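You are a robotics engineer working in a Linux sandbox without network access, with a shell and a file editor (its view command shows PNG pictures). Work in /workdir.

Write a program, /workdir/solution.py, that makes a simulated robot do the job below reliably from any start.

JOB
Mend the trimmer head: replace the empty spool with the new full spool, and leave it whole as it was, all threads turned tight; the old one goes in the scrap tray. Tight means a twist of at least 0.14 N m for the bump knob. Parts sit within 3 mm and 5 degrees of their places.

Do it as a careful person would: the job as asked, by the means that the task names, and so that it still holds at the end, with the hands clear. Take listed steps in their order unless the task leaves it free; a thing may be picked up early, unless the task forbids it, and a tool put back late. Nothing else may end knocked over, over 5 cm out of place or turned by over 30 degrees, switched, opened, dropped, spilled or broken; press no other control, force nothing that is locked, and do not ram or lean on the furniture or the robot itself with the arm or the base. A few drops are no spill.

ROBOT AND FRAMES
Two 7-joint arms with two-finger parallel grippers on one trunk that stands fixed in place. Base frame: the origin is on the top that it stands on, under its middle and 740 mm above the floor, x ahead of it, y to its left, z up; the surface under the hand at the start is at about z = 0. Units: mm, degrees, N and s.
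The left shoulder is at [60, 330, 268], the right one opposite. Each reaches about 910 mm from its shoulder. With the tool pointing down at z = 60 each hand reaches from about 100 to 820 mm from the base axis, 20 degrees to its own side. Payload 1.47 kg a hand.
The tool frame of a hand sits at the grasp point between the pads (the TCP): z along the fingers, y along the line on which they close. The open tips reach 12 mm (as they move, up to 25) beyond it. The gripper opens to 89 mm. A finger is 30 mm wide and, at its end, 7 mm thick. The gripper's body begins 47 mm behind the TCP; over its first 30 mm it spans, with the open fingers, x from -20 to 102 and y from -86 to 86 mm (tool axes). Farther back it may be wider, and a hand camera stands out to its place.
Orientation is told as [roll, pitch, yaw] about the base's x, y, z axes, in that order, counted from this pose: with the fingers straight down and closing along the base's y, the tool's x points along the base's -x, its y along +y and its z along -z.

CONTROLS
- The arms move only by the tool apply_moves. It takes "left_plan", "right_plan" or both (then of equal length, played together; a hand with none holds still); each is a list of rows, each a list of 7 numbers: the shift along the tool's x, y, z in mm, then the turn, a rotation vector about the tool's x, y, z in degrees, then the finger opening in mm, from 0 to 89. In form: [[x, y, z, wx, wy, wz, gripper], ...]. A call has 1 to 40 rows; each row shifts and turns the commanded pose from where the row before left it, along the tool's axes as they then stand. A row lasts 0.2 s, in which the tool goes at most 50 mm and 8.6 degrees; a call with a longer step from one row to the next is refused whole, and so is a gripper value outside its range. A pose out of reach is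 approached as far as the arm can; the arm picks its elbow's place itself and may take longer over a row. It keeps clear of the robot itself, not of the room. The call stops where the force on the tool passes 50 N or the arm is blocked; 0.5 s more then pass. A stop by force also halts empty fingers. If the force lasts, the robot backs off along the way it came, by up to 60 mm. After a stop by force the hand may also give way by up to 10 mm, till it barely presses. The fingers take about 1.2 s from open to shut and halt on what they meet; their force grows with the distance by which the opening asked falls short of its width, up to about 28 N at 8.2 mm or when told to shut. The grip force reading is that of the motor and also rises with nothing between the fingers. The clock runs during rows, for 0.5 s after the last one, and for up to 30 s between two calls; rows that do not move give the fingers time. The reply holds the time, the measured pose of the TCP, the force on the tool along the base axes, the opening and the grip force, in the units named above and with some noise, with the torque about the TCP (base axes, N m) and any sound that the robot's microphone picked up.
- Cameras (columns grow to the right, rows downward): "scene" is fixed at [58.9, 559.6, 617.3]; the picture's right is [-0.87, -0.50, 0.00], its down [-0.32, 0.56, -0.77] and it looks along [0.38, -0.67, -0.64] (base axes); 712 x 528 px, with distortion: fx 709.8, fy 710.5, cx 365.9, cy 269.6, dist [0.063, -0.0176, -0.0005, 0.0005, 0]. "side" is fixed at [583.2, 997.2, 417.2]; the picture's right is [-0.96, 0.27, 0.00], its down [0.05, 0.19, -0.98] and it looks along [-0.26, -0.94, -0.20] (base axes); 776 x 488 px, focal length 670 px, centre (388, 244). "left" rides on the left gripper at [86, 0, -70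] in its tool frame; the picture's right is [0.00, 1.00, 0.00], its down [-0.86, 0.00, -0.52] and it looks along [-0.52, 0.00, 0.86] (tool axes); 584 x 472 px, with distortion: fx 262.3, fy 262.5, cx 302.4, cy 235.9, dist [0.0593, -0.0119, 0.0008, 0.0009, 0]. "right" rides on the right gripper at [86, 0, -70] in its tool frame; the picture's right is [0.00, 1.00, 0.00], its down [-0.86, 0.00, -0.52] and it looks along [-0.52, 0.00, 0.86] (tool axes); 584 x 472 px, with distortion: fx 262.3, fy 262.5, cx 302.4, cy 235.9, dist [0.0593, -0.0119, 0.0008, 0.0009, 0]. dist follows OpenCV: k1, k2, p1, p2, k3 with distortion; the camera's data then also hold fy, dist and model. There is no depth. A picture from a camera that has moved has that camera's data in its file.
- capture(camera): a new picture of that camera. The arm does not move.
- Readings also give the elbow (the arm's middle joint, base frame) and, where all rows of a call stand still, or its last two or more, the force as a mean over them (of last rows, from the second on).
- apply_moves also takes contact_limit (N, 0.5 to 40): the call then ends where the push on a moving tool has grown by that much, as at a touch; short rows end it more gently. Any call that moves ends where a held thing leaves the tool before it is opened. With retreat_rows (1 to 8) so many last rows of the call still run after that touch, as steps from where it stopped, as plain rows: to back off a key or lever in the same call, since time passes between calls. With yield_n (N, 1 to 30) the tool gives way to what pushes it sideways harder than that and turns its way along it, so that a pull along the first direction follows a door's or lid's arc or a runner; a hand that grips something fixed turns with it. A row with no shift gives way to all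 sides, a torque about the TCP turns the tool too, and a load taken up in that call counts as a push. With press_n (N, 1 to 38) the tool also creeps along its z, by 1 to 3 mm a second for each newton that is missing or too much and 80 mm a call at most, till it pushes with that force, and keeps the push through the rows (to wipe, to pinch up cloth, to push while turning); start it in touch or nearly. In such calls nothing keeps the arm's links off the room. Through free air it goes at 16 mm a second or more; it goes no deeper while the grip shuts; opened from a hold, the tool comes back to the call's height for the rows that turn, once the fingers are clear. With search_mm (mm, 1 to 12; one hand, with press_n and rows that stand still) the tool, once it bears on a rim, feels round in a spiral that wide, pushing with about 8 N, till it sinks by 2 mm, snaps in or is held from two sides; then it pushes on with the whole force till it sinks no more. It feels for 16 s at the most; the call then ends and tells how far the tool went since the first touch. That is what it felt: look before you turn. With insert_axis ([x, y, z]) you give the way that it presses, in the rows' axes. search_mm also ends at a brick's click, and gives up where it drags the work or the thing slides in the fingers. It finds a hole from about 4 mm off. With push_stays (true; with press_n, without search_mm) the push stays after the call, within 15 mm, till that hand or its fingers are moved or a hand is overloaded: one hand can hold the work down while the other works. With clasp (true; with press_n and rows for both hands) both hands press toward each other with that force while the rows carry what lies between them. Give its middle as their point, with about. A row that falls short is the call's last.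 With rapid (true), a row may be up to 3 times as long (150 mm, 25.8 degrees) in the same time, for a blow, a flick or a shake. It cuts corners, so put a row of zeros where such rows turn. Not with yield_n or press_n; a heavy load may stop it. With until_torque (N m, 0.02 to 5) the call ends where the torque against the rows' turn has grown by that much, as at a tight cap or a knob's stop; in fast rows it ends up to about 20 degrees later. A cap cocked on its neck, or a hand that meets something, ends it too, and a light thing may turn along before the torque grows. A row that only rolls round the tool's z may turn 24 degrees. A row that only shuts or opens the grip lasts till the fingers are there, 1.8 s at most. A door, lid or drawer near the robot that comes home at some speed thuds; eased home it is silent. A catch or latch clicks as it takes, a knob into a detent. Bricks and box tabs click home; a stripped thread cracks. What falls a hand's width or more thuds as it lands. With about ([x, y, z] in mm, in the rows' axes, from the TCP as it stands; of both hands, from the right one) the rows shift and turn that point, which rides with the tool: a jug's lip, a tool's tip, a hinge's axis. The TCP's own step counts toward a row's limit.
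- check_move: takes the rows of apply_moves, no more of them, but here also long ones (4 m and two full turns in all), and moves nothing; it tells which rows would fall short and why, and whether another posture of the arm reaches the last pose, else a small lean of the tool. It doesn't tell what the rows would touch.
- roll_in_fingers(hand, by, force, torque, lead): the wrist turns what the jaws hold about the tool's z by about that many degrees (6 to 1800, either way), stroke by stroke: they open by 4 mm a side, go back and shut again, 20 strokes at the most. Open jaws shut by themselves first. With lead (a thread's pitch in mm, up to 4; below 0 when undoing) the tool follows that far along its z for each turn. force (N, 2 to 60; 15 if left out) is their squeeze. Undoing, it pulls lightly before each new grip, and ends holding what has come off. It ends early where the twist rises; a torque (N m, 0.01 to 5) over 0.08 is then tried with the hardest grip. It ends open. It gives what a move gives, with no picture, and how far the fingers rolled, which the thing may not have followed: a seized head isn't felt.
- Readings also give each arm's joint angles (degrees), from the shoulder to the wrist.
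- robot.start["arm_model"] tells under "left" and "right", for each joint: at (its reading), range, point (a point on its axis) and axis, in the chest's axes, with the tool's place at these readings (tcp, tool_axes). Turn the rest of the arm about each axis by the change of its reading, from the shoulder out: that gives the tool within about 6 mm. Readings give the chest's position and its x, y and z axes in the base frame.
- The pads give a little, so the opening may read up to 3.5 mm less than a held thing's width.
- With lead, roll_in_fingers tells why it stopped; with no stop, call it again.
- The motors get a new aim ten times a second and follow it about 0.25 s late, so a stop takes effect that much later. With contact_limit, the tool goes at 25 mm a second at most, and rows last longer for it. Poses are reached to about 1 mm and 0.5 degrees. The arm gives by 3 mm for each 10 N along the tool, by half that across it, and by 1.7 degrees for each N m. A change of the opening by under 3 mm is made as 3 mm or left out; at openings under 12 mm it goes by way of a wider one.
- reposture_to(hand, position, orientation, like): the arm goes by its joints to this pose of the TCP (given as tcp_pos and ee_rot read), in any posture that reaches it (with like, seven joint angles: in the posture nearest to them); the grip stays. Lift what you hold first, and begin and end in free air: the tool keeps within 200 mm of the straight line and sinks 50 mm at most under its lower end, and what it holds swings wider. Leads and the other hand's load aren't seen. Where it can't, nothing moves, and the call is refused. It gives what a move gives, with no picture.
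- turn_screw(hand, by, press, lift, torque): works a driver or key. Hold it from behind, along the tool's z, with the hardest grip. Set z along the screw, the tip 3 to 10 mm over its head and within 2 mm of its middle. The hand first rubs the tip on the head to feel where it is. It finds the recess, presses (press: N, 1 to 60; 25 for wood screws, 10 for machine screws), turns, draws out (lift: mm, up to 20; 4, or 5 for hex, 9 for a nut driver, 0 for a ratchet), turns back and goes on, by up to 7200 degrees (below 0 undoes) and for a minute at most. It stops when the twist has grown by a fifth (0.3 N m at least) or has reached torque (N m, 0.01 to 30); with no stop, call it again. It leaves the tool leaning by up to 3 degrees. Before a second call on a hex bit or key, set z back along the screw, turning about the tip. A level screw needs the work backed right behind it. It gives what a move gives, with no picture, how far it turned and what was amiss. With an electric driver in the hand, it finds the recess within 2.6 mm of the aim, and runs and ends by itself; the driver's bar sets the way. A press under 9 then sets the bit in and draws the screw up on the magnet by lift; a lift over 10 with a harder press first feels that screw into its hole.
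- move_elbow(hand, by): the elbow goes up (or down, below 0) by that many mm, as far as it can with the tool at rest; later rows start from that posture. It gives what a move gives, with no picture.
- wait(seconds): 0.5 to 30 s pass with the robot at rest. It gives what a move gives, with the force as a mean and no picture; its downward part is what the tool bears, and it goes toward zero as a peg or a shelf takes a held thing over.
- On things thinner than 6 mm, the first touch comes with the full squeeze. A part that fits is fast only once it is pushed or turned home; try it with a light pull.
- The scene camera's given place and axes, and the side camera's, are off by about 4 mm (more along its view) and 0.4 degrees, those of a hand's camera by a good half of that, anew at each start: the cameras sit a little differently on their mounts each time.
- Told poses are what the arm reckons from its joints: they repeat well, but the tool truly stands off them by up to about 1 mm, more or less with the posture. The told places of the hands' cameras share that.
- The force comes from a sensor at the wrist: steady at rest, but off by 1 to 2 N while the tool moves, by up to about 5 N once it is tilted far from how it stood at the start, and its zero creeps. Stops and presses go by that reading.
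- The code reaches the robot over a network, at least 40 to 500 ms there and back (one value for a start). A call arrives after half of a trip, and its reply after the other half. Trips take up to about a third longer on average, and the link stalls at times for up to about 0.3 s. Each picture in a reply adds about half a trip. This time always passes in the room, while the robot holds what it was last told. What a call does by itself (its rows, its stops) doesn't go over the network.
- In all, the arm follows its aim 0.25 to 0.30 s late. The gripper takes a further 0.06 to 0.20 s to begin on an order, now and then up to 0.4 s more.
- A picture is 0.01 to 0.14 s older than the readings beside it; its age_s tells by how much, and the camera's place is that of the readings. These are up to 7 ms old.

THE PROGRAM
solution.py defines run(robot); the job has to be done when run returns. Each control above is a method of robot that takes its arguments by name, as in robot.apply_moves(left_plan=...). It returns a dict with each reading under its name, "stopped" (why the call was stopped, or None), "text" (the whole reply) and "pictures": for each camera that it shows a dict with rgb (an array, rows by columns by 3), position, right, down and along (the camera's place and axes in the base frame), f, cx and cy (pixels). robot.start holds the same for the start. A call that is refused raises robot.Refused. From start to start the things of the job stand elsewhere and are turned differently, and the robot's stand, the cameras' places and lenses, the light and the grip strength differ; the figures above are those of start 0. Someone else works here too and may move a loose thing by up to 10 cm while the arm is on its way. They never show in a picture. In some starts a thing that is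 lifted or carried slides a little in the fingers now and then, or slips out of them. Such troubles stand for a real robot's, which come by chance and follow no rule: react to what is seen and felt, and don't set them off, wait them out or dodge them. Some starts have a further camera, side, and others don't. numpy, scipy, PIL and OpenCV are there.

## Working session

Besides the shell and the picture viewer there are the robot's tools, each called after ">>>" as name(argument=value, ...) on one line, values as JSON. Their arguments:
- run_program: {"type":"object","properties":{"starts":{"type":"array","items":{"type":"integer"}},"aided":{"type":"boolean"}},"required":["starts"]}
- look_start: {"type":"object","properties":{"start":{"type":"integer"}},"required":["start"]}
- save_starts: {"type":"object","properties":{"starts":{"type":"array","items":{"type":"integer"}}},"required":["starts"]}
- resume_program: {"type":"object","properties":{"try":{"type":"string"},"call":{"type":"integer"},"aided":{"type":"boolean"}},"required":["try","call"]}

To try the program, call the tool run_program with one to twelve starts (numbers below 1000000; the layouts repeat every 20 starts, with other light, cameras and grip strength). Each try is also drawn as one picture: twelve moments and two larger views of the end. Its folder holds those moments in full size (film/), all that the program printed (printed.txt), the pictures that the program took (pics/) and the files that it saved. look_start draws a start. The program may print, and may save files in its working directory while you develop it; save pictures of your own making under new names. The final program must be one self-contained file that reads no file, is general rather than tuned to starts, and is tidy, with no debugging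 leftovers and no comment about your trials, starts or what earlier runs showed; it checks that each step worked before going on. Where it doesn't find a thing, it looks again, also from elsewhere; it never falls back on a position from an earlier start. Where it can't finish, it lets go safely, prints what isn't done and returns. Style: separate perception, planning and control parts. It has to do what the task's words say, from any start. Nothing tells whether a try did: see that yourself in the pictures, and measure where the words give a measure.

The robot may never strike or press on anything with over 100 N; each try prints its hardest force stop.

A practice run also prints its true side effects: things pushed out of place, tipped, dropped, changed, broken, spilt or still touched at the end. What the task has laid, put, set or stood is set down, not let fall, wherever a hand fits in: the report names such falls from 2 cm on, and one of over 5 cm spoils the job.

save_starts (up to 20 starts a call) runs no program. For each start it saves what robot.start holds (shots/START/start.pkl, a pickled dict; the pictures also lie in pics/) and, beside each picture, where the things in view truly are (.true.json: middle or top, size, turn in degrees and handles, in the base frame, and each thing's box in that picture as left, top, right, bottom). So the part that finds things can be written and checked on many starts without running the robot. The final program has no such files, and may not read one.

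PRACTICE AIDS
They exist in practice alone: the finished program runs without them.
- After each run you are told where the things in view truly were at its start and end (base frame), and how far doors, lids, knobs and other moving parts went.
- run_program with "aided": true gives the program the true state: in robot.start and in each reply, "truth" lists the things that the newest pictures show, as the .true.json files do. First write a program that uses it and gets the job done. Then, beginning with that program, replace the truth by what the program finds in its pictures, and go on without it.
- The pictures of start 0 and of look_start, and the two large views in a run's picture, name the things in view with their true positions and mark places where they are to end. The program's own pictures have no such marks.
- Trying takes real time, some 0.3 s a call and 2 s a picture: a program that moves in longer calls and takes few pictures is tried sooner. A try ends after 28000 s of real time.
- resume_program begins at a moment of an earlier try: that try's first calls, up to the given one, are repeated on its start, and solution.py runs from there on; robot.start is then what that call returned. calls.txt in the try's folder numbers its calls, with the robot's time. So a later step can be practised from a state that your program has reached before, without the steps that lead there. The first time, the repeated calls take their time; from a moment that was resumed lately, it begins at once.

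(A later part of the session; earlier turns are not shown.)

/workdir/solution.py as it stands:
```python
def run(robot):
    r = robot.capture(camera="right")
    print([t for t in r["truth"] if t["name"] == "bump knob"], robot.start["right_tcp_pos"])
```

```bash
cd /workdir; ls; cat build.py; wc -l src/*; cat src/p0_head.py src/p4_job.py
```

```text
__pycache__
build.py
dev.py
ev.py
ey.py
falls.py
kin.py
lib.py
main.py
mont.py
moved.py
off.py
offrun.py
pics
runs
shots
sol_019.py
solution.py
src
src_022
start0
t1.py
t10.py
t11.py
t12.py
t13.py
t14.py
t15.py
t16.py
t17.py
t18.py
t19.py
t2.py
t20.py
t21.py
t22.py
t23.py
t3.py
t4.py
t5.py
t6.py
t7.py
t8.py
t9.py
v
import glob,sys
src=''.join(open(f).read() for f in sorted(glob.glob('/workdir/src/p[0-9]*.py')))
open('/workdir/main.py','w').write(src)
if len(sys.argv)>1:
    open('/workdir/solution.py','w').write(src+''.join(open('/workdir/src/'+a).read() for a in sys.argv[1:] if a!='final'))
    1 src/cfg.py
   39 src/debug.py
   38 src/drop.py
  111 src/p0_head.py
  397 src/p1_perception.py
  226 src/p2_planning.py
  166 src/p3_hand.py
  439 src/p4_job.py
   24 src/probe.py
 1441 total
"""Change the spool of a trimmer head.

The right hand does the work and its camera does the looking: knob off, cover off, empty
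spool into the scrap tray, full spool in, cover snapped on, knob screwed tight.
Units: mm, degrees, N and N m, in the robot's base frame unless said otherwise.
"""
import itertools
from contextlib import suppress
from dataclasses import dataclass
from functools import cached_property, partial

import cv2
import numpy as np
from scipy import ndimage
from scipy.optimize import least_squares
from scipy.spatial.transform import Rotation

# ======================================================================================
# The parts and the hand
# ======================================================================================

UP = np.array([0.0, 0.0, 1.0])


@dataclass(frozen=True)
class Part:
    """A round part. Heights count from its underside, as it sits in the head."""
    name: str
    colour: str
    profile: tuple      # outline as (radius, height) from the bottom up
    bore: float         # radius of the hole in its top face, 0 for none
    seat: float         # height of its underside in the assembled head
    grip: float         # height of the grasp point while the fingers hold it
    width: float        # finger opening while they hold it

    @property
    def radius(self):
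        return max(r for r, _ in self.profile)

    @property
    def height(self):
        return self.profile[-1][1]


SPOOL_PROFILE = ((38.5, 0.5), (39, 25), (21, 25), (21, 50.7))
KNOB = Part("bump knob", "black", ((25, 0), (25, 14.3), (22.3, 18.7), (15, 22), (6, 23)), 0, 96, 25.5, 49.7)
COVER = Part("spool cover", "orange", ((46, 0), (46, 7), (52, 7), (52, 9.4), (26.5, 9.4), (26.5, 26)),
             22, 68, 33.5, 52.5)
EMPTY_SPOOL = Part("empty spool", "grey", SPOOL_PROFILE, 8.25, 44, 53, 41.6)
FULL_SPOOL = Part("full spool", "green", SPOOL_PROFILE, 8.25, 44, 53, 41.6)

STUD_TOP = 109.0
THREAD_START = 104.0        # underside of the knob where its thread first bears on the stud
THREAD_PITCH = 1.25
HEAD_RADIUS = 52.0
PLATE_HALF, PLATE_TOP = 66.0, 10.0
TRAY_HALF, TRAY_FLOOR, TRAY_RIM = 70.0, 4.0, 32.0
ROBOT_FEET = (((0, 0), 62), ((60, 330), 70), ((60, -330), 70))      # middle and radius


def fingertip_reach(opening):
    """How far the fingertips stand beyond the grasp point."""
    return float(np.interp(opening, (0, 42, 50, 56, 70, 89), (24.2, 23.6, 22.5, 21.7, 18.2, 12)))


def turn(vector):
    """The rotation matrix of a rotation vector in degrees."""
    return cv2.Rodrigues(np.radians(np.asarray(vector, float)))[0]


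def turn_between(start, end):
    """The shortest turn, as a rotation vector in degrees, from one direction to another."""
    axis = np.cross(start, end)
    size = np.linalg.norm(axis)
    return axis / max(size, 1e-9) * np.degrees(np.arctan2(size, np.dot(start, end)))


def tool_axes(roll, pitch, yaw):
    """The tool's axes, as columns, for an orientation as the robot tells it."""
    return Rotation.from_euler("xyz", (roll, pitch, yaw), degrees=True).as_matrix() @ np.diag([-1.0, 1.0, -1.0])


@dataclass(frozen=True)
class Pose:
    """A frame. That of a part has its origin in the middle of the underside and z along its axis."""
    origin: np.ndarray
    axes: np.ndarray

    @staticmethod
    def upright(xy, z):
        return Pose(np.array([xy[0], xy[1], z], float), np.eye(3))

    @property
    def xy(self):
        return self.origin[:2]

    @property
    def tilt(self):
        return float(np.degrees(np.arccos(np.clip(self.axes[2, 2], -1, 1))))

    def apply(self, points):
        return np.asarray(points, float) @ self.axes.T + self.origin

    def then(self, inner):
        return Pose(self.apply(inner.origin), self.axes @ inner.axes)

    def inverse(self):
        return Pose(-self.axes.T @ self.origin, self.axes.T)


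COVER_DISC = Part("cover disc", "orange", COVER.profile[2:4], 0, 68, 0, 0)
# ======================================================================================
# Control: the job
# ======================================================================================

LEFT_PARKING = Aim(np.array([330.0, 520.0, 400.0]), 70.0)
LOOKOUTS = (HOME, *(Aim(np.array(place, float), 180.0) for place in
                    ((320, 20, 360), (290, 170, 350), (240, -80, 330), (370, -200, 350))))
TRAVEL = 180.0              # height of the grasp point at which a held part clears the head
ALOFT = 250.0               # height for a wider look
STROKE = (70.0, 250.0)      # the yaws between which the hand turns the knob
KNOB_GRIP = 123.5           # the fingers hold the knob here and stay above the cover's collar
TIGHT = 0.32                # more than the thread's friction, so the knob is on its seat
HANGING = np.diag([-1.0, 1.0, -1.0])


class Job:
    def __init__(self, robot):
        self.robot = robot
        self.hand, self.left = Hand(robot, "right"), Hand(robot, "left")
        self.bench = Bench()
        self.tint, self.mount = None, np.zeros(6)
        self.fallen = set()         # parts that may lie anyhow near their last place
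        self.hold = None            # pose of the carried part in the hand
        self.thread_turns = None    # how many turns took the knob off
        self.turned = dict.fromkeys((KNOB, COVER, EMPTY_SPOOL, FULL_SPOOL), 0.0)    # by the hand, about the vertical

    # ---- going and looking ----

    def over_head(self, z, yaw):
        return Aim(np.array([*self.bench.head, z]), yaw)

    def travel(self, aim, *further):
        """Go up and across to above the aim, in a posture that leaves room for it and the further aims."""
        self.hand.rise(TRAVEL)
        self.hand.cross(aim.at_height(max(aim.position[2], TRAVEL)), (aim, *further), 30 if self.hand.carrying else 45)

    def first_in_reach(self, aims):
        """The first of the aims that the hand can come down to, or None."""
        hand = self.hand
        up = [hand.aim.at_height(TRAVEL)] if hand.height < TRAVEL - 25 else []
        return next((aim for aim in aims
                     if hand.can_reach(*up, aim.at_height(max(aim.position[2], TRAVEL)), aim)), None)

    def look(self):
        picture = self.robot.capture(camera="right")["pictures"]["right"]
        if self.tint is None:
            self.tint = table_tint(picture["rgb"])
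        view = View(picture, self.hand.pose, self.hand.opening, self.tint, self.mount)
        self.bench.see(view)
        return view

    def views_from(self, lookouts):
        for lookout in lookouts:
            if self.first_in_reach([lookout]):
                self.travel(lookout)
                yield self.look()

    def survey(self):
        """Find the head, the tray and the full spool, from as many lookouts as it takes."""
        self.left.move(LEFT_PARKING)
        self.hand.reposture(HOME, HOME_JOINTS)
        bench, sightings = self.bench, []
        for view in self.views_from(LOOKOUTS):
            fits = [fit for fit in find_upright(view, COVER_DISC, COVER.seat) if fit.fill > 0.55]
            for fit in fits:
                if bench.head is None and any(np.linalg.norm(fit.pose.xy - xy) < 10 for xy in sightings):
                    bench.head = fit.pose.xy
            sightings += [fit.pose.xy for fit in fits]
            bench.tray = find_tray(view) or bench.tray
            spool = self.spot(view, FULL_SPOOL)
            if spool:
                bench.places[FULL_SPOOL] = spool
            if bench.head is not None and bench.tray and FULL_SPOOL in bench.places:
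                self.hand.elbow_limit = bench.right_edge + ELBOW_BULK
                return
        raise GiveUp("the head, the tray and the full spool were not all found")

    def measure_head(self):
        """Find the head's axis and correct the camera's mount, by looking from three sides."""
        views = list(self.views_from(self.over_head(TRAVEL, yaw) for yaw in (235, 160, STROKE[0])))
        fit, self.mount = calibrate(views, self.bench.head)
        note("head", fit.pose, fit, self.mount)
        if fit.outline < 0.6:
            raise GiveUp("the head could not be measured")
        self.bench.head = fit.pose.xy

    def seen_height(self, view, part):
        """The height at which the view shows the part on the head's axis, or None."""
        fit = fit_pose([view], part, Pose.upright(self.bench.head, part.seat), (0, 0, 10, 0, 0, 0))
        note("seen", part.name, fit.pose, fit)
        return fit.pose.origin[2] if fit.fill > 0.6 and fit.outline > 0.3 else None

    def is_seated(self, part):
        """Whether a look from one side or another shows the part on its seat in the head."""
        views = self.views_from(self.over_head(TRAVEL, yaw) for yaw in (EASY_YAW, 100, 220))
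        return any(abs((self.seen_height(view, part) or 0) - part.seat) < 3.5 for view in views)

    def spot(self, view, part):
        """The pose of the part if the view shows it standing on the table, else None."""
        fit = best_of(fit for fit in find_upright(view, part, 0) if fit.score > CERTAIN and fit.seen > 0.7)
        return fit and fit.pose

    def find_standing(self, part, near):
        lookouts = (Aim(np.array([*near, TRAVEL]), EASY_YAW), *LOOKOUTS)
        return next(filter(None, (self.spot(view, part) for view in self.views_from(lookouts))), None)

    def find_lying(self, part, near):
        """Look from three sides, first round the given place and then round others."""
        for centre in (near, self.bench.head, *(lookout.position[:2] for lookout in LOOKOUTS)):
            views = list(self.views_from(Aim(np.array([*centre, ALOFT]), yaw) for yaw in (100, 160, 220)))
            if len(views) > 1:
                fit = find_fallen(views, part, self.bench.head, self.bench.heights(without=part))
                note("! fallen", part.name, fit.pose, fit.pose.tilt, fit)
                if fit.score > CERTAIN and fit.seen > 0.8:
                    return fit.pose
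        return None

    def find(self, part):
        """Look for the part round its last place, and from elsewhere if it isn't there."""
        near = self.bench.places[part].xy
        for search in (self.find_standing, self.find_lying)[::-1 if part in self.fallen else 1]:
            pose = search(part, near)
            if pose:
                self.bench.places[part] = pose
                return pose
        raise GiveUp(f"the {part.name} was not found")

    def check_hold(self):
        """See whether the carried part has slid in the fingers, and note how it sits now."""
        view, was = self.look(), self.hold
        self.hold = fit_held(view, self.hand.carrying, self.hold)
        note("hold", self.hand.carrying.name, self.hold, "was", was)
        return view

    # ---- taking and putting ----

    def take(self, part, pose, aim):
        """Go down round the part, grip it and lift it a little. Returns whether the fingers hold it."""
        hand = self.hand
        hand.settle(aim.at_height(hand.aim.position[2]))
        if hand.feel(aim):
            return False
        hand.set_opening(SHUT)
        if abs(hand.opening - part.width) > 3.5:
            hand.set_opening(open_for(part))
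            return False
        hand.carrying, hand.sounds = part, ""
        self.hold = hold_after_grip(hand.pose, pose)
        self.turned[part] -= aim.yaw
        self.bench.places.pop(part, None)
        self.fallen.discard(part)
        if hand.feel(aim.at_height(aim.position[2] + 12), pace=2, limit=20):
            hand.set_opening(open_for(part))
            raise GiveUp(f"the {part.name} is stuck")
        hand.rise(TRAVEL, pace=15)
        return True

    def pick(self, part):
        """Take the part from wherever it is by now."""
        hand = self.hand
        hand.set_opening(open_for(part))
        for _ in range(5):
            pose = self.find(part)
            if pose.tilt > 35:
                raise GiveUp(f"the {part.name} has turned over")
            aim = self.first_in_reach(rank_grips(self.bench, part, pose))
            if aim is None:
                raise GiveUp(f"the {part.name} is out of reach")
            self.travel(aim)
            if hand.feel(aim.at_height(aim.position[2] + 35)):
                continue
            fit = fit_pose([self.look()], part, pose, (8, 8, 0, 0, 0, 0))
            if fit.score > 0.4:
                if self.take(part, fit.pose, Aim(aim.position + fit.pose.origin - pose.origin, aim.yaw, aim.lean)):
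                    return
                self.fallen.add(part)
        raise GiveUp(f"the {part.name} could not be picked up")

    def lift_off(self, part):
        """Take the cover or the spool off the head."""
        aim = self.over_head(part.seat + part.grip, EASY_YAW)
        self.hand.set_opening(open_for(part))
        for _ in range(3):
            self.travel(aim)
            self.hand.move(aim.at_height(STUD_TOP + 35))
            if self.take(part, Pose.upright(self.bench.head, part.seat), aim):
                return
        raise GiveUp(f"the {part.name} could not be gripped in the head")

    def bring(self, part, take, put):
        """Take the part and put it. If it slips out or ends amiss, pick it up where it is and go on."""
        for _ in range(5):
            try:
                take(part)
                return put(part)
            except Lost:
                note("! lost", part.name, self.hand.pose)
                self.bench.places[part] = Pose.upright(self.hand.pose.xy, 0)
                self.fallen.add(part)
                self.turned[part] += self.hand.aim.yaw
                take = self.pick
        raise GiveUp(f"the {part.name} could not be brought to its place")

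    def lower(self, xy, floor, yaw):
        """Lower the carried part until it bears on something. Returns how far above floor that is."""
        hand, aim = self.hand, aim_to_stand(self.hold, xy, floor, yaw)
        rest = aim.position[2]
        if hand.height < rest + 9 or not hand.feel(aim.at_height(rest + 7)):
            hand.feel(aim.at_height(rest - 8), pace=1.5, limit=3.5)
        return hand.height - rest

    def let_go(self):
        """Open the fingers and rise clear of the part."""
        self.turned[self.hand.carrying] += self.hand.aim.yaw
        self.hand.set_opening(open_for(self.hand.carrying))
        self.hand.rise(TRAVEL)

    def shows_bare(self, view, xy):
        """Whether the view shows nothing but table where the carried part is to stand."""
        part = self.hand.carrying
        shown = view.unhidden * (1 - cv2.dilate(view.silhouette(part, view.hand.then(self.hold)), np.ones((15, 15))))
        needed = (self.bench.distance_to(xy) < part.radius + 5) & (view.from_above(shown, 0) > 0.9)
        other = np.sum(needed & (view.from_above(view.masks["table"], 0) < 0.5))
        note("free", needed.sum(), other)
        return other < 8 + 0.1 * needed.sum()

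    def put_down(self, spots, floor, is_ready):
        """Stand the carried part on the first spot in reach. Returns that spot, and whether it stands."""
        part = self.hand.carrying
        aim = self.first_in_reach(aim_to_stand(self.hold, xy, floor, yaw) for xy, yaw in spots)
        if aim is None:
            raise GiveUp(f"there is no place in reach for the {part.name}")
        xy = aim.pose.then(self.hold).xy
        self.travel(aim)
        if not is_ready(self.check_hold(), xy) or self.lower(xy, floor, aim.yaw) > 7:
            return xy, False
        self.let_go()
        self.bench.places[part] = Pose.upright(xy, floor)
        return xy, True

    def set_aside(self, part):
        """Stand the carried part on a bare spot of the table."""
        for _ in range(4):
            spots = rank_spots(self.bench, part, next_part=COVER if part is KNOB else None)
            xy, stands = self.put_down(spots, 0, self.shows_bare)
            if stands:
                self.find(part)
                return
            self.bench.block(xy, part.radius)
        raise GiveUp(f"there is no place to put the {part.name}")

    def put_in_tray(self, part):
        bench = self.bench
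        for _ in range(4):
            if self.put_down(rank_tray_spots(bench.tray), TRAY_FLOOR, lambda view, xy: bench.tray.shows_in(view))[1]:
                fit = fit_pose([self.look()], part, bench.places[part], (5, 5, 0, 0, 0, 0))
                note("in tray", fit.pose, fit)
                if fit.fill < 0.6:
                    raise Lost()
                return
            bench.tray = next(filter(None, map(find_tray, self.views_from(LOOKOUTS))), bench.tray)
        raise GiveUp("the empty spool could not be put in the tray")

    def put_on_head(self, rest, yaw, *further):
        """Slide the carried part down the head's axis until its underside is at the height rest."""
        hand, part = self.hand, self.hand.carrying
        for _ in range(3):
            self.travel(aim_to_stand(self.hold, self.bench.head, rest, yaw), *further)
            self.check_hold()
            entry = aim_to_stand(self.hold, self.bench.head, STUD_TOP + 6, yaw)
            hand.move(entry, pace=20)
            hand.settle(entry)
            xy = self.bench.head
            for _ in range(5):
                above = self.lower(xy, rest, yaw)
                note("above", above)
                if above < 3.5:
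                    return
                before = hand.height
                hand.still(3, press_n=5)
                if hand.height > before - 2:
                    hand.still(3, press_n=7, search_mm=6)
                if hand.height > before - 1.5:
                    break
                xy = hand.pose.then(self.hold).xy
        raise GiveUp(f"the {part.name} doesn't go on")

    # ---- the cover's snap and the knob's thread ----

    def snap_cover(self, yaw):
        """Press on the cover's disc with both fingertips. Returns whether it has snapped in."""
        hand, opening = self.hand, 70.0
        seated = COVER.seat + COVER_DISC.height + fingertip_reach(opening)
        hand.set_opening(opening)
        for force in (20, 23, 26):
            hand.settle(self.over_head(seated + 5, yaw))
            hand.feel(self.over_head(seated - 4, yaw), pace=1.5, limit=3)
            note("cover touch", hand.height - seated)
            if force > 20 and hand.height < seated + 1.2:
                return True
            hand.still(8, press_n=force)
            hand.move(self.over_head(seated + 9, yaw), pace=4)
            if "snap" in hand.sounds:
                return True
        return False

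    def regrip_knob(self, yaw, z):
        """Let go of the knob, turn the hand back to this yaw and grip it again."""
        hand = self.hand
        hand.set_opening(KNOB.width + 13)
        if abs(hand.aim.yaw - yaw) > 8:
            hand.roll(hand.aim.yaw - yaw, pace=23)
        hand.move(self.over_head(z, yaw))
        hand.set_opening(SHUT)
        if abs(hand.opening - KNOB.width) > 3.5:
            hand.set_opening(open_for(KNOB))
            raise Lost()

    def knob_holds(self, lift):
        """Pull lightly on the gripped knob. Returns whether the thread keeps it from rising that far."""
        hand, before = self.hand, self.hand.aim
        held = hand.feel(before.at_height(hand.height + lift), pace=0.7, limit=3)
        note("pull", held, hand.height - before.position[2])
        if held:
            hand.move(before)
        return held

    def unscrew(self, knob):
        hand, (first, last) = self.hand, STROKE
        hand.set_opening(KNOB.width + 13)
        self.travel(self.over_head(KNOB_GRIP, first), self.over_head(KNOB_GRIP, last))
        if hand.feel(self.over_head(KNOB_GRIP, first)):
            raise GiveUp("something is in the way of the knob")
        for stroke in range(1, 25):
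            self.regrip_knob(first, KNOB_GRIP)
            hand.roll(first - last, pace=12 if stroke == 1 else 20, lead=THREAD_PITCH)
            turns, grip_height = stroke * (last - first) / 360, hand.height - THREAD_START
            if turns >= 4 and not self.knob_holds(lift=12):
                self.thread_turns = self.thread_turns or turns
                hand.carrying = KNOB
                self.hold = Pose(np.array([0, 0, grip_height]), HANGING)
                hand.rise(TRAVEL, pace=15)
                return
        raise GiveUp("the knob doesn't come off")

    def twist_home(self, zero):
        """Turn the knob on degree by degree. Returns whether the twist has reached TIGHT."""
        hand = self.hand
        for _ in range(45):
            if hand.aim.yaw < STROKE[0] - 10:
                self.regrip_knob(EASY_YAW, KNOB_GRIP)
            hand.roll(1, pace=1)
            if hand.twist - zero >= TIGHT:
                note("twist", hand.twist - zero, hand.aim.yaw)
                return True
        return False

    def screw_knob(self):
        """Screw on the knob that the hand holds on the stud. Returns whether it got tight."""
        hand, (last, first) = self.hand, STROKE
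        hand.carrying = None
        zero, turns, threaded, tight = hand.twist, 0.0, False, False
        for _ in range(24):
            start = hand.aim.yaw
            push = {} if threaded else {"press_n": 4}
            nearly_home = turns > (self.thread_turns or 0) - 1.6
            stop = hand.roll(start - last, 7 if nearly_home else 14, THREAD_PITCH, until_torque=0.1, **push)
            turns += (start - hand.aim.yaw) / 360
            tight = bool(stop) and self.twist_home(zero)
            if tight:
                break
            if not threaded and turns > 0.9:
                threaded = self.knob_holds(lift=4)
            self.regrip_knob(first, KNOB_GRIP if threaded else THREAD_START + KNOB.grip)
        note("turns", turns, self.thread_turns)
        hand.set_opening(KNOB.width + 13)
        return tight

    def seat_spool(self, part):
        self.put_on_head(part.seat, EASY_YAW)
        self.let_go()
        if not self.is_seated(part):
            raise Lost()

    def seat_cover(self, part):
        yaw = float(np.clip(-self.turned[part], *STROKE))
        self.put_on_head(part.seat + 1.5, yaw)
        if not (self.snap_cover(yaw) and self.is_seated(part)):
            raise Lost()

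    def seat_knob(self, part):
        """Screw the knob down to its seat. If it jams higher up or doesn't catch, start it anew."""
        stroke = [self.over_head(z, yaw) for z, yaw in ((TRAVEL, STROKE[1]), (KNOB_GRIP, STROKE[0] - 10))]
        for _ in range(3):
            self.put_on_head(THREAD_START, STROKE[1], *stroke)
            if self.screw_knob() and self.is_seated(part):
                return
            self.unscrew(part)
        raise GiveUp("the knob doesn't get tight on its seat")

    # ---- the steps ----

    def steps(self):
        return [("find the things", self.survey),
                ("measure the head", self.measure_head),
                ("take off the knob", partial(self.bring, KNOB, self.unscrew, self.set_aside)),
                ("take off the cover", partial(self.bring, COVER, self.lift_off, self.set_aside)),
                ("scrap the empty spool", partial(self.bring, EMPTY_SPOOL, self.lift_off, self.put_in_tray)),
                ("put in the full spool", partial(self.bring, FULL_SPOOL, self.pick, self.seat_spool)),
                ("snap on the cover", partial(self.bring, COVER, self.pick, self.seat_cover)),
                ("screw the knob tight", partial(self.bring, KNOB, self.pick, self.seat_knob))]

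    def withdraw(self):
        """Set down what the fingers still hold, open them and take the hand up."""
        hand, troubles = self.hand, (GiveUp, Lost, self.robot.Refused)
        with suppress(*troubles):
            if hand.carrying:
                self.set_aside(hand.carrying)
        with suppress(*troubles):
            if hand.carrying:
                hand.feel(hand.aim.at_height(hand.carrying.grip - 8), pace=2)
        with suppress(*troubles):
            hand.set_opening(min(hand.opening + 18, WIDE))
            hand.rise(TRAVEL)
            hand.cross(hand.aim.at_height(330))


def run(robot):
    job = Job(robot)
    to_do = job.steps()
    try:
        while to_do:
            note("STEP", to_do[0][0])
            to_do[0][1]()
            del to_do[0]
        print("The spool is changed and the knob is tight.")
    except (GiveUp, robot.Refused) as trouble:
        print(f"Stopped: {trouble}. Not done: {'; '.join(name for name, _ in to_do)}.")
    job.withdraw()
```

```bash
cd /workdir; cat src/p3_hand.py src/p2_planning.py
```

```text
# ======================================================================================
# Control: the hand
# ======================================================================================

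SHUT = 0.0
WIDE = 89.0
STILL = np.zeros(6)


class GiveUp(Exception):
    """The job can't be finished."""


class Lost(Exception):
    """The part has slipped out of the fingers, or is not where it was put."""


class Hand:
    """One arm with its gripper."""

    def __init__(self, robot, side):
        self.robot, self.side, self.reading = robot, side, robot.start
        self.model = ArmModel(robot.start, side)
        self.asked = WIDE           # the opening last asked for
        self.sent = None            # the aim last sent to, while that is where the hand should be
        self.carrying = None
        self.sounds = ""            # what was heard since the fingers last took a part
        self.elbow_limit = SHOULDER_XY[1]

    def read(self, name):
        return np.array(self.reading[f"{self.side}_{name}"], float)

    @property
    def pose(self):
        return Pose(self.read("tcp_pos"), tool_axes(*self.read("ee_rot")))

    @property
    def aim(self):
        """What the next rows count from: between the last aim and the measured pose, which trails it."""
        yaw = (self.read("ee_rot")[2] + 20) % 360 - 20
        lean = Rotation.from_matrix(tool_axes(0, 0, yaw).T @ self.pose.axes).as_rotvec(degrees=True)
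        measured = Aim(self.pose.origin, yaw, lean)
        return self.sent.toward(measured, 0.35) if self.sent else measured

    @property
    def height(self):
        return float(self.read("tcp_pos")[2])

    @property
    def opening(self):
        return float(self.read("width"))

    @property
    def twist(self):
        return float(self.read("ft_torque")[2])

    def take_reply(self, reply):
        """Note the reply. Returns why the call was stopped, or an empty string."""
        self.reading = reply
        self.sounds += "".join(line for line in reply["text"].splitlines() if line.startswith("heard"))
        stop = reply["stopped"] or ""
        if stop:
            self.sent = None
        if "blocked" in stop:
            raise GiveUp(f"the {self.side} arm met something")
        if self.carrying and ("left the tool" in stop or self.opening < self.carrying.width - 10):
            self.carrying = None
            raise Lost()
        return stop

    def run(self, rows, **options):
        """Play rows of six numbers with the opening as it was asked."""
        self.sent = None
        plan = [[*map(float, row), self.asked] for row in rows]
        for first in range(0, len(plan), 40):
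            stop = self.take_reply(self.robot.apply_moves(**{f"{self.side}_plan": plan[first:first + 40]}, **options))
            if stop:
                return stop
        return ""

    def rows_through(self, aims, pace):
        path = self.aim.path_through(aims, pace)
        steps = (last.pose.inverse().then(aim.pose) for last, aim in zip(path, path[1:]))
        return [[*step.origin, *Rotation.from_matrix(step.axes).as_rotvec(degrees=True)] for step in steps]

    def can_reach(self, *aims):
        """Whether the arm can pass through the aims, if need be with its elbow swung back."""
        path = HOME.path_through(aims, 30)
        if len(self.model.free_part(HOME_JOINTS, path, self.elbow_limit + 20)) < len(path):
            return False
        rows = [[*map(float, row), WIDE] for row in self.rows_through(aims, 150)]
        return len(rows) <= 40 and "fall short" not in self.robot.check_move(**{f"{self.side}_plan": rows})["text"]

    def reposture(self, aim, like):
        """Go by the joints to this aim, in the posture nearest to the given one."""
        orientation = Rotation.from_matrix(aim.pose.axes @ tool_axes(0, 0, 0).T).as_euler("xyz", degrees=True)
        self.sent = None
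        self.take_reply(self.robot.reposture_to(hand=self.side, position=aim.position.tolist(),
                                                orientation=orientation.tolist(), like=like.tolist()))

    def swing_elbow(self):
        """Bring the arm toward its home posture, in steps so small that the hand stays in place."""
        aim, start = self.aim, self.read("joint angles")
        end = self.model.home_posture(aim)
        with suppress(self.robot.Refused):
            for like in np.linspace(start, end, 2 + int(abs(end - start).max() / 20))[1:]:
                self.reposture(aim, like)

    def go(self, aims, pace, **options):
        """Follow the aims. Returns why that was stopped, or an empty string."""
        stop = self.run(self.rows_through(aims, pace), **options)
        if "left the tool" in stop:
            stop = self.run(self.rows_through(aims[-1:], pace), **options)
        if not stop and np.linalg.norm(self.pose.origin - aims[-1].position) < 3:
            self.sent = aims[-1]
        return stop

    def move(self, *aims, pace=40):
        """Go through free air."""
        if self.go(aims, pace) or np.linalg.norm(self.pose.origin - aims[-1].position) > 25:
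            raise GiveUp(f"the {self.side} hand did not get where it was sent")

    def cross(self, goal, further=(), pace=40):
        """Go far through free air, in a posture that then leaves room for the further aims.

        Where the elbow would stray toward the wall, the hand stops till the elbow is swung back.
        """
        for margin in (45, 45, 20, 0):
            path, whole = (self.aim.path_through(aims, 30) for aims in ([goal], [goal, *further]))
            free = self.model.free_part(self.read("joint angles"), whole, self.elbow_limit + margin)
            self.move(free[:len(path)][-1], pace=pace)
            if len(free) == len(whole):
                return
            self.swing_elbow()
        raise GiveUp("there is no room for the elbow")

    def settle(self, aim):
        """Go to the aim as exactly as the arm can."""
        for _ in range(2):
            if np.linalg.norm((self.pose.origin - aim.position) * (1, 1, 0.3)) > 0.7:
                self.move(aim)

    def feel(self, aim, pace=5.0, limit=5.0):
        """Go slowly toward the aim. Returns whether a touch ended the move."""
        return bool(self.go([aim], pace, contact_limit=limit))

    def rise(self, z, pace=30):
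        if self.height < z - 2:
            self.move(self.aim.at_height(z), pace=pace)

    def still(self, count=2, **options):
        return self.run([STILL] * count, **options)

    def set_opening(self, opening):
        if opening != SHUT:
            self.carrying = None
        sent, self.asked = self.sent, float(opening)
        if not self.still(1):
            self.sent = sent

    def roll(self, degrees, pace, lead=0.0, **options):
        """Turn about the tool's axis, clockwise from above for positive degrees."""
        count = int(np.ceil(abs(degrees) / pace))
        return self.run([[0, 0, lead * degrees / 360 / count, 0, 0, degrees / count]] * count, **options)


# ======================================================================================
# Planning
# ======================================================================================

LEVELS = np.array([0, 12, 28, 34, 53, 75, 97, 121])
YAWS = np.arange(70, 251, 15)
EASY_YAW = 160.0
SHOULDER_XY = np.array([60.0, -330.0])
NEAREST_REACH = 235.0       # the arm can't fold closer than this to its shoulder
ELBOW_BULK = 140.0          # room that the elbow needs beside its told point


class Bench:
    """What is known of the table: where it is bare, and where the things of the job stand."""

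    def __init__(self):
        self.bare = np.zeros(GRID_X.shape, bool)
        self.head = None
        self.tray = None
        self.places = {}

    def see(self, view):
        self.bare |= ndimage.binary_opening(view.from_above(view.masks["table"], 0) > 0.9, iterations=2)
        for xy, radius in ROBOT_FEET:
            self.block(xy, radius)

    def block(self, xy, radius):
        self.bare &= self.distance_to(xy) > radius

    @staticmethod
    def distance_to(xy):
        return np.hypot(GRID_X - xy[0], GRID_Y - xy[1])

    @property
    def right_edge(self):
        """Where the table ends on the right; a wall may stand there."""
        return float(GRID_Y[0][self.bare.sum(0) > 10].min())

    def heights(self, without=None):
        """A height for each cell, as if the part named by without were not there."""
        things = [(self.distance_to(self.head) - PLATE_HALF * 1.3, PLATE_TOP)]
        if self.tray:
            things.append((self.tray.outside_by(GRID_X, GRID_Y), TRAY_RIM))
        for part, pose in self.places.items():
            top = rim_points(part, pose)[:, 2].max()
            middle = pose.apply((0, 0, part.height / 2))
            things.append((self.distance_to(middle) - part.radius, 0 if part is without else top))
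        heights = np.where(self.bare, 0, TALL)
        for outside, top in things:
            heights[(outside < 16) & (heights == TALL)] = top
        things[0] = (self.distance_to(self.head) - HEAD_RADIUS, KNOB.seat)
        things.append((self.distance_to(self.head) - KNOB.radius, KNOB.seat + KNOB.height))
        for outside, top in things:
            heights[outside < 0] = np.maximum(heights[outside < 0], top)
        return heights


class Clearance:
    """Distances from points in the air to the nearest thing that reaches up to them."""

    def __init__(self, heights):
        self.distances = np.stack([ndimage.distance_transform_edt(heights <= level) * CELL for level in LEVELS])

    def at(self, points):
        points = np.asarray(points, float)
        level = np.clip(np.searchsorted(LEVELS, points[..., 2] - 2) - 1, 0, None)
        i = np.clip(np.round((points[..., 0] - GRID_X[0, 0]) / CELL).astype(int), 0, GRID_X.shape[0] - 1)
        j = np.clip(np.round((points[..., 1] - GRID_Y[0, 0]) / CELL).astype(int), 0, GRID_X.shape[1] - 1)
        return self.distances[level, i, j]

    def of_hand(self, positions, yaw, opening):
        """The least room round the hand, for one place of its grasp point or for many."""
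        half = opening / 2
        finger = ((15, half + 8, fingertip_reach(opening)), (17, half + 20, -5), (22, half + 42, -35))
        body = ((-22, 0, -47), (60, 25, -47), (102, 25, -47), (-60, 45, -105), (60, 45, -105))
        outline = [(sx * x, sy * y, z) for x, y, z in finger for sx in (-1, 1) for sy in (-1, 1)]
        outline += [(x, sy * y, z) for x, y, z in body for sy in (-1, 1)]
        return self.at(np.asarray(positions)[..., None, :] + np.array(outline) @ tool_axes(0, 0, yaw).T).min(-1)


def open_for(part):
    return part.width + 18


def crowding(room, wanted):
    return np.maximum(wanted - room, 0) ** 2


def rank_grips(bench, part, pose):
    """Aims for taking the part, along its axis, roomiest first."""
    clearance, axis = Clearance(bench.heights(without=part)), pose.axes[:, 2] if pose.tilt > 6 else UP
    position = pose.origin + axis * part.grip
    yaws = sorted(YAWS, key=lambda yaw: crowding(clearance.of_hand(position, yaw, open_for(part)), 30)
                  + 0.3 * abs(yaw - EASY_YAW))
    return [Aim(position, float(yaw), turn_between(-UP, axis @ tool_axes(0, 0, yaw))) for yaw in yaws]


def hold_after_grip(hand, pose):
    """The part's pose in the hand once the fingers have centred it between them."""
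    inside = hand.inverse().then(pose)
    axis = inside.axes[:, 2] * (1, 0, 1)
    return Pose(inside.origin * (1, 0, 1), turn(turn_between(inside.axes[:, 2], axis)) @ inside.axes)


def rank_spots(bench, part, next_part=None, count=12):
    """Places on the bare table where the part can wait, each with a yaw for the hand, best first.

    The best place for next_part is kept free.
    """
    heights, opening = bench.heights(without=part), open_for(part)
    for xy, _ in rank_spots(bench, next_part, count=1) if next_part else ():
        heights[bench.distance_to(xy) < next_part.radius + 10] = next_part.height
    clearance = Clearance(heights)
    spots = np.stack([GRID_X[::4, ::4].ravel(), GRID_Y[::4, ::4].ravel()], -1)
    room = clearance.at(np.c_[spots, np.zeros(len(spots))]) - part.radius
    usable = (room > 8) & (spots[:, 0] > SHOULDER_XY[0]) & (np.linalg.norm(spots - SHOULDER_XY, axis=1) > NEAREST_REACH)
    spots, room = spots[usable], room[usable]
    positions = np.c_[spots, np.full(len(spots), part.grip)]
    by_yaw = np.stack([crowding(clearance.of_hand(positions, yaw, opening), 35) + 0.3 * abs(yaw - EASY_YAW)
                       for yaw in YAWS])
    cramped = (crowding(np.linalg.norm(spots - SHOULDER_XY, axis=1), 340) + crowding(np.linalg.norm(spots, axis=1), 200)
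               + 10 * crowding(spots[:, 0], 140))
    cost = by_yaw.min(0) + 0.5 * crowding(room, 30) + 0.04 * cramped + np.linalg.norm(spots - bench.head, axis=1)
    chosen = []
    for index in np.argsort(cost):
        if len(chosen) < count and all(np.linalg.norm(spots[index] - xy) > 25 for xy, _ in chosen):
            chosen.append((spots[index], float(YAWS[by_yaw[:, index].argmin()])))
    return chosen


def rank_tray_spots(tray):
    """Places in the tray, each with a yaw for the hand: the middle, or farther out if the arm must fold."""
    outward = tray.xy - SHOULDER_XY
    distance = np.linalg.norm(outward)
    least = float(np.clip(NEAREST_REACH - distance, 0, 15))
    return [(tray.xy + outward / distance * shift, yaw) for shift in (least, 18) for yaw in (120.0, 90.0, 160.0)]


@dataclass(frozen=True)
class Aim:
    """A pose of the hand: pointing down with this yaw, then leant by a turn in its own axes."""
    position: np.ndarray
    yaw: float
    lean: np.ndarray = (0.0, 0.0, 0.0)

    @property
    def pose(self):
        return Pose(np.array(self.position, float), tool_axes(0, 0, self.yaw) @ turn(self.lean))

    def at_height(self, z):
        return Aim(np.array([self.position[0], self.position[1], z], float), self.yaw, self.lean)

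    def toward(self, other, share):
        start, end = (np.r_[aim.position, aim.yaw, aim.lean] for aim in (self, other))
        between = start + share * (end - start)
        return Aim(between[:3], between[3], between[4:])

    def path_through(self, goals, pace):
        """Aims from this one through the goals, at most pace mm and 8 degrees apart."""
        path = [self]
        for goal in goals:
            last = path[-1]
            angle = np.linalg.norm([goal.yaw - last.yaw, *np.subtract(goal.lean, last.lean)])
            count = int(np.ceil(max(np.linalg.norm(goal.position - last.position) / pace, angle / 8, 1)))
            path += [last.toward(goal, (step + 1) / count) for step in range(count)]
        return path


HOME = Aim(np.array([290.0, -180.0, 380.0]), 180.0)
HOME_JOINTS = np.array([-29.0, -52.0, 33.0, 123.0, 26.0, 103.0, -1.0])


def aim_to_stand(hold, xy, floor, yaw):
    """The aim that makes a part, which has the pose hold in the hand, stand upright at this place."""
    lean = turn_between(hold.axes[:, 2], -UP)
    axes = tool_axes(0, 0, yaw) @ turn(lean)
    return Aim(np.array([xy[0], xy[1], floor]) - axes @ hold.origin, yaw, lean)


class ArmModel:
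    """Foretells the joint angles and the elbow's place along a path of the hand."""

    def __init__(self, start, side):
        model = start["arm_model"][side]
        chest = Pose(np.array(start["chest position"], float), np.array(start["chest axes"], float).T)
        self.zero, self.limits = np.array(model["at"], float), np.array(model["range"], float)
        self.points, self.axes = chest.apply(model["point"]), np.array(model["axis"], float) @ chest.axes.T
        self.axes /= np.linalg.norm(self.axes, axis=1, keepdims=True)
        self.tool = chest.then(Pose(np.array(model["tcp"], float), np.array(model["tool_axes"], float).T))

    def forward(self, joints):
        """The tool's pose, its Jacobian in metres and radians, and the elbow's y."""
        link = Pose(np.zeros(3), np.eye(3))
        points, axes = [], []
        for point, axis, angle in zip(self.points, self.axes, joints - self.zero):
            points.append(link.apply(point))
            axes.append(link.axes @ axis)
            rotation = turn(axis * angle)
            link = link.then(Pose(point - rotation @ point, rotation))
        tool = link.then(self.tool)
        return tool, np.vstack([np.cross(axes, tool.origin - points).T / 1000, np.transpose(axes)]), points[3][1]

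    def follow(self, joints, path):
        """The joints at each aim of the path, changed as little as it takes."""
        postures = []
        for goal in (aim.pose for aim in path):
            for _ in range(2):
                tool, jacobian, _ = self.forward(joints)
                error = np.r_[(goal.origin - tool.origin) / 1000, cv2.Rodrigues(goal.axes @ tool.axes.T)[0].ravel()]
                joints = joints + np.degrees(np.linalg.pinv(jacobian) @ error)
            postures.append(joints)
        return np.array(postures)

    def home_posture(self, aim):
        """The joints at this aim when the arm comes straight from home; its elbow is then well inside."""
        return self.follow(HOME_JOINTS, HOME.path_through([aim], 30))[-1]

    def free_part(self, joints, path, elbow_limit):
        """The path as far as the joints stay in range and the elbow stays to the left of its limit."""
        for count, posture in enumerate(self.follow(joints, path)[1:], 1):
            in_range = np.all((posture > self.limits[:, 0] + 2) & (posture < self.limits[:, 1] - 2))
            if not in_range or self.forward(posture)[2] < elbow_limit:
                return path[:count]
        return path
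```

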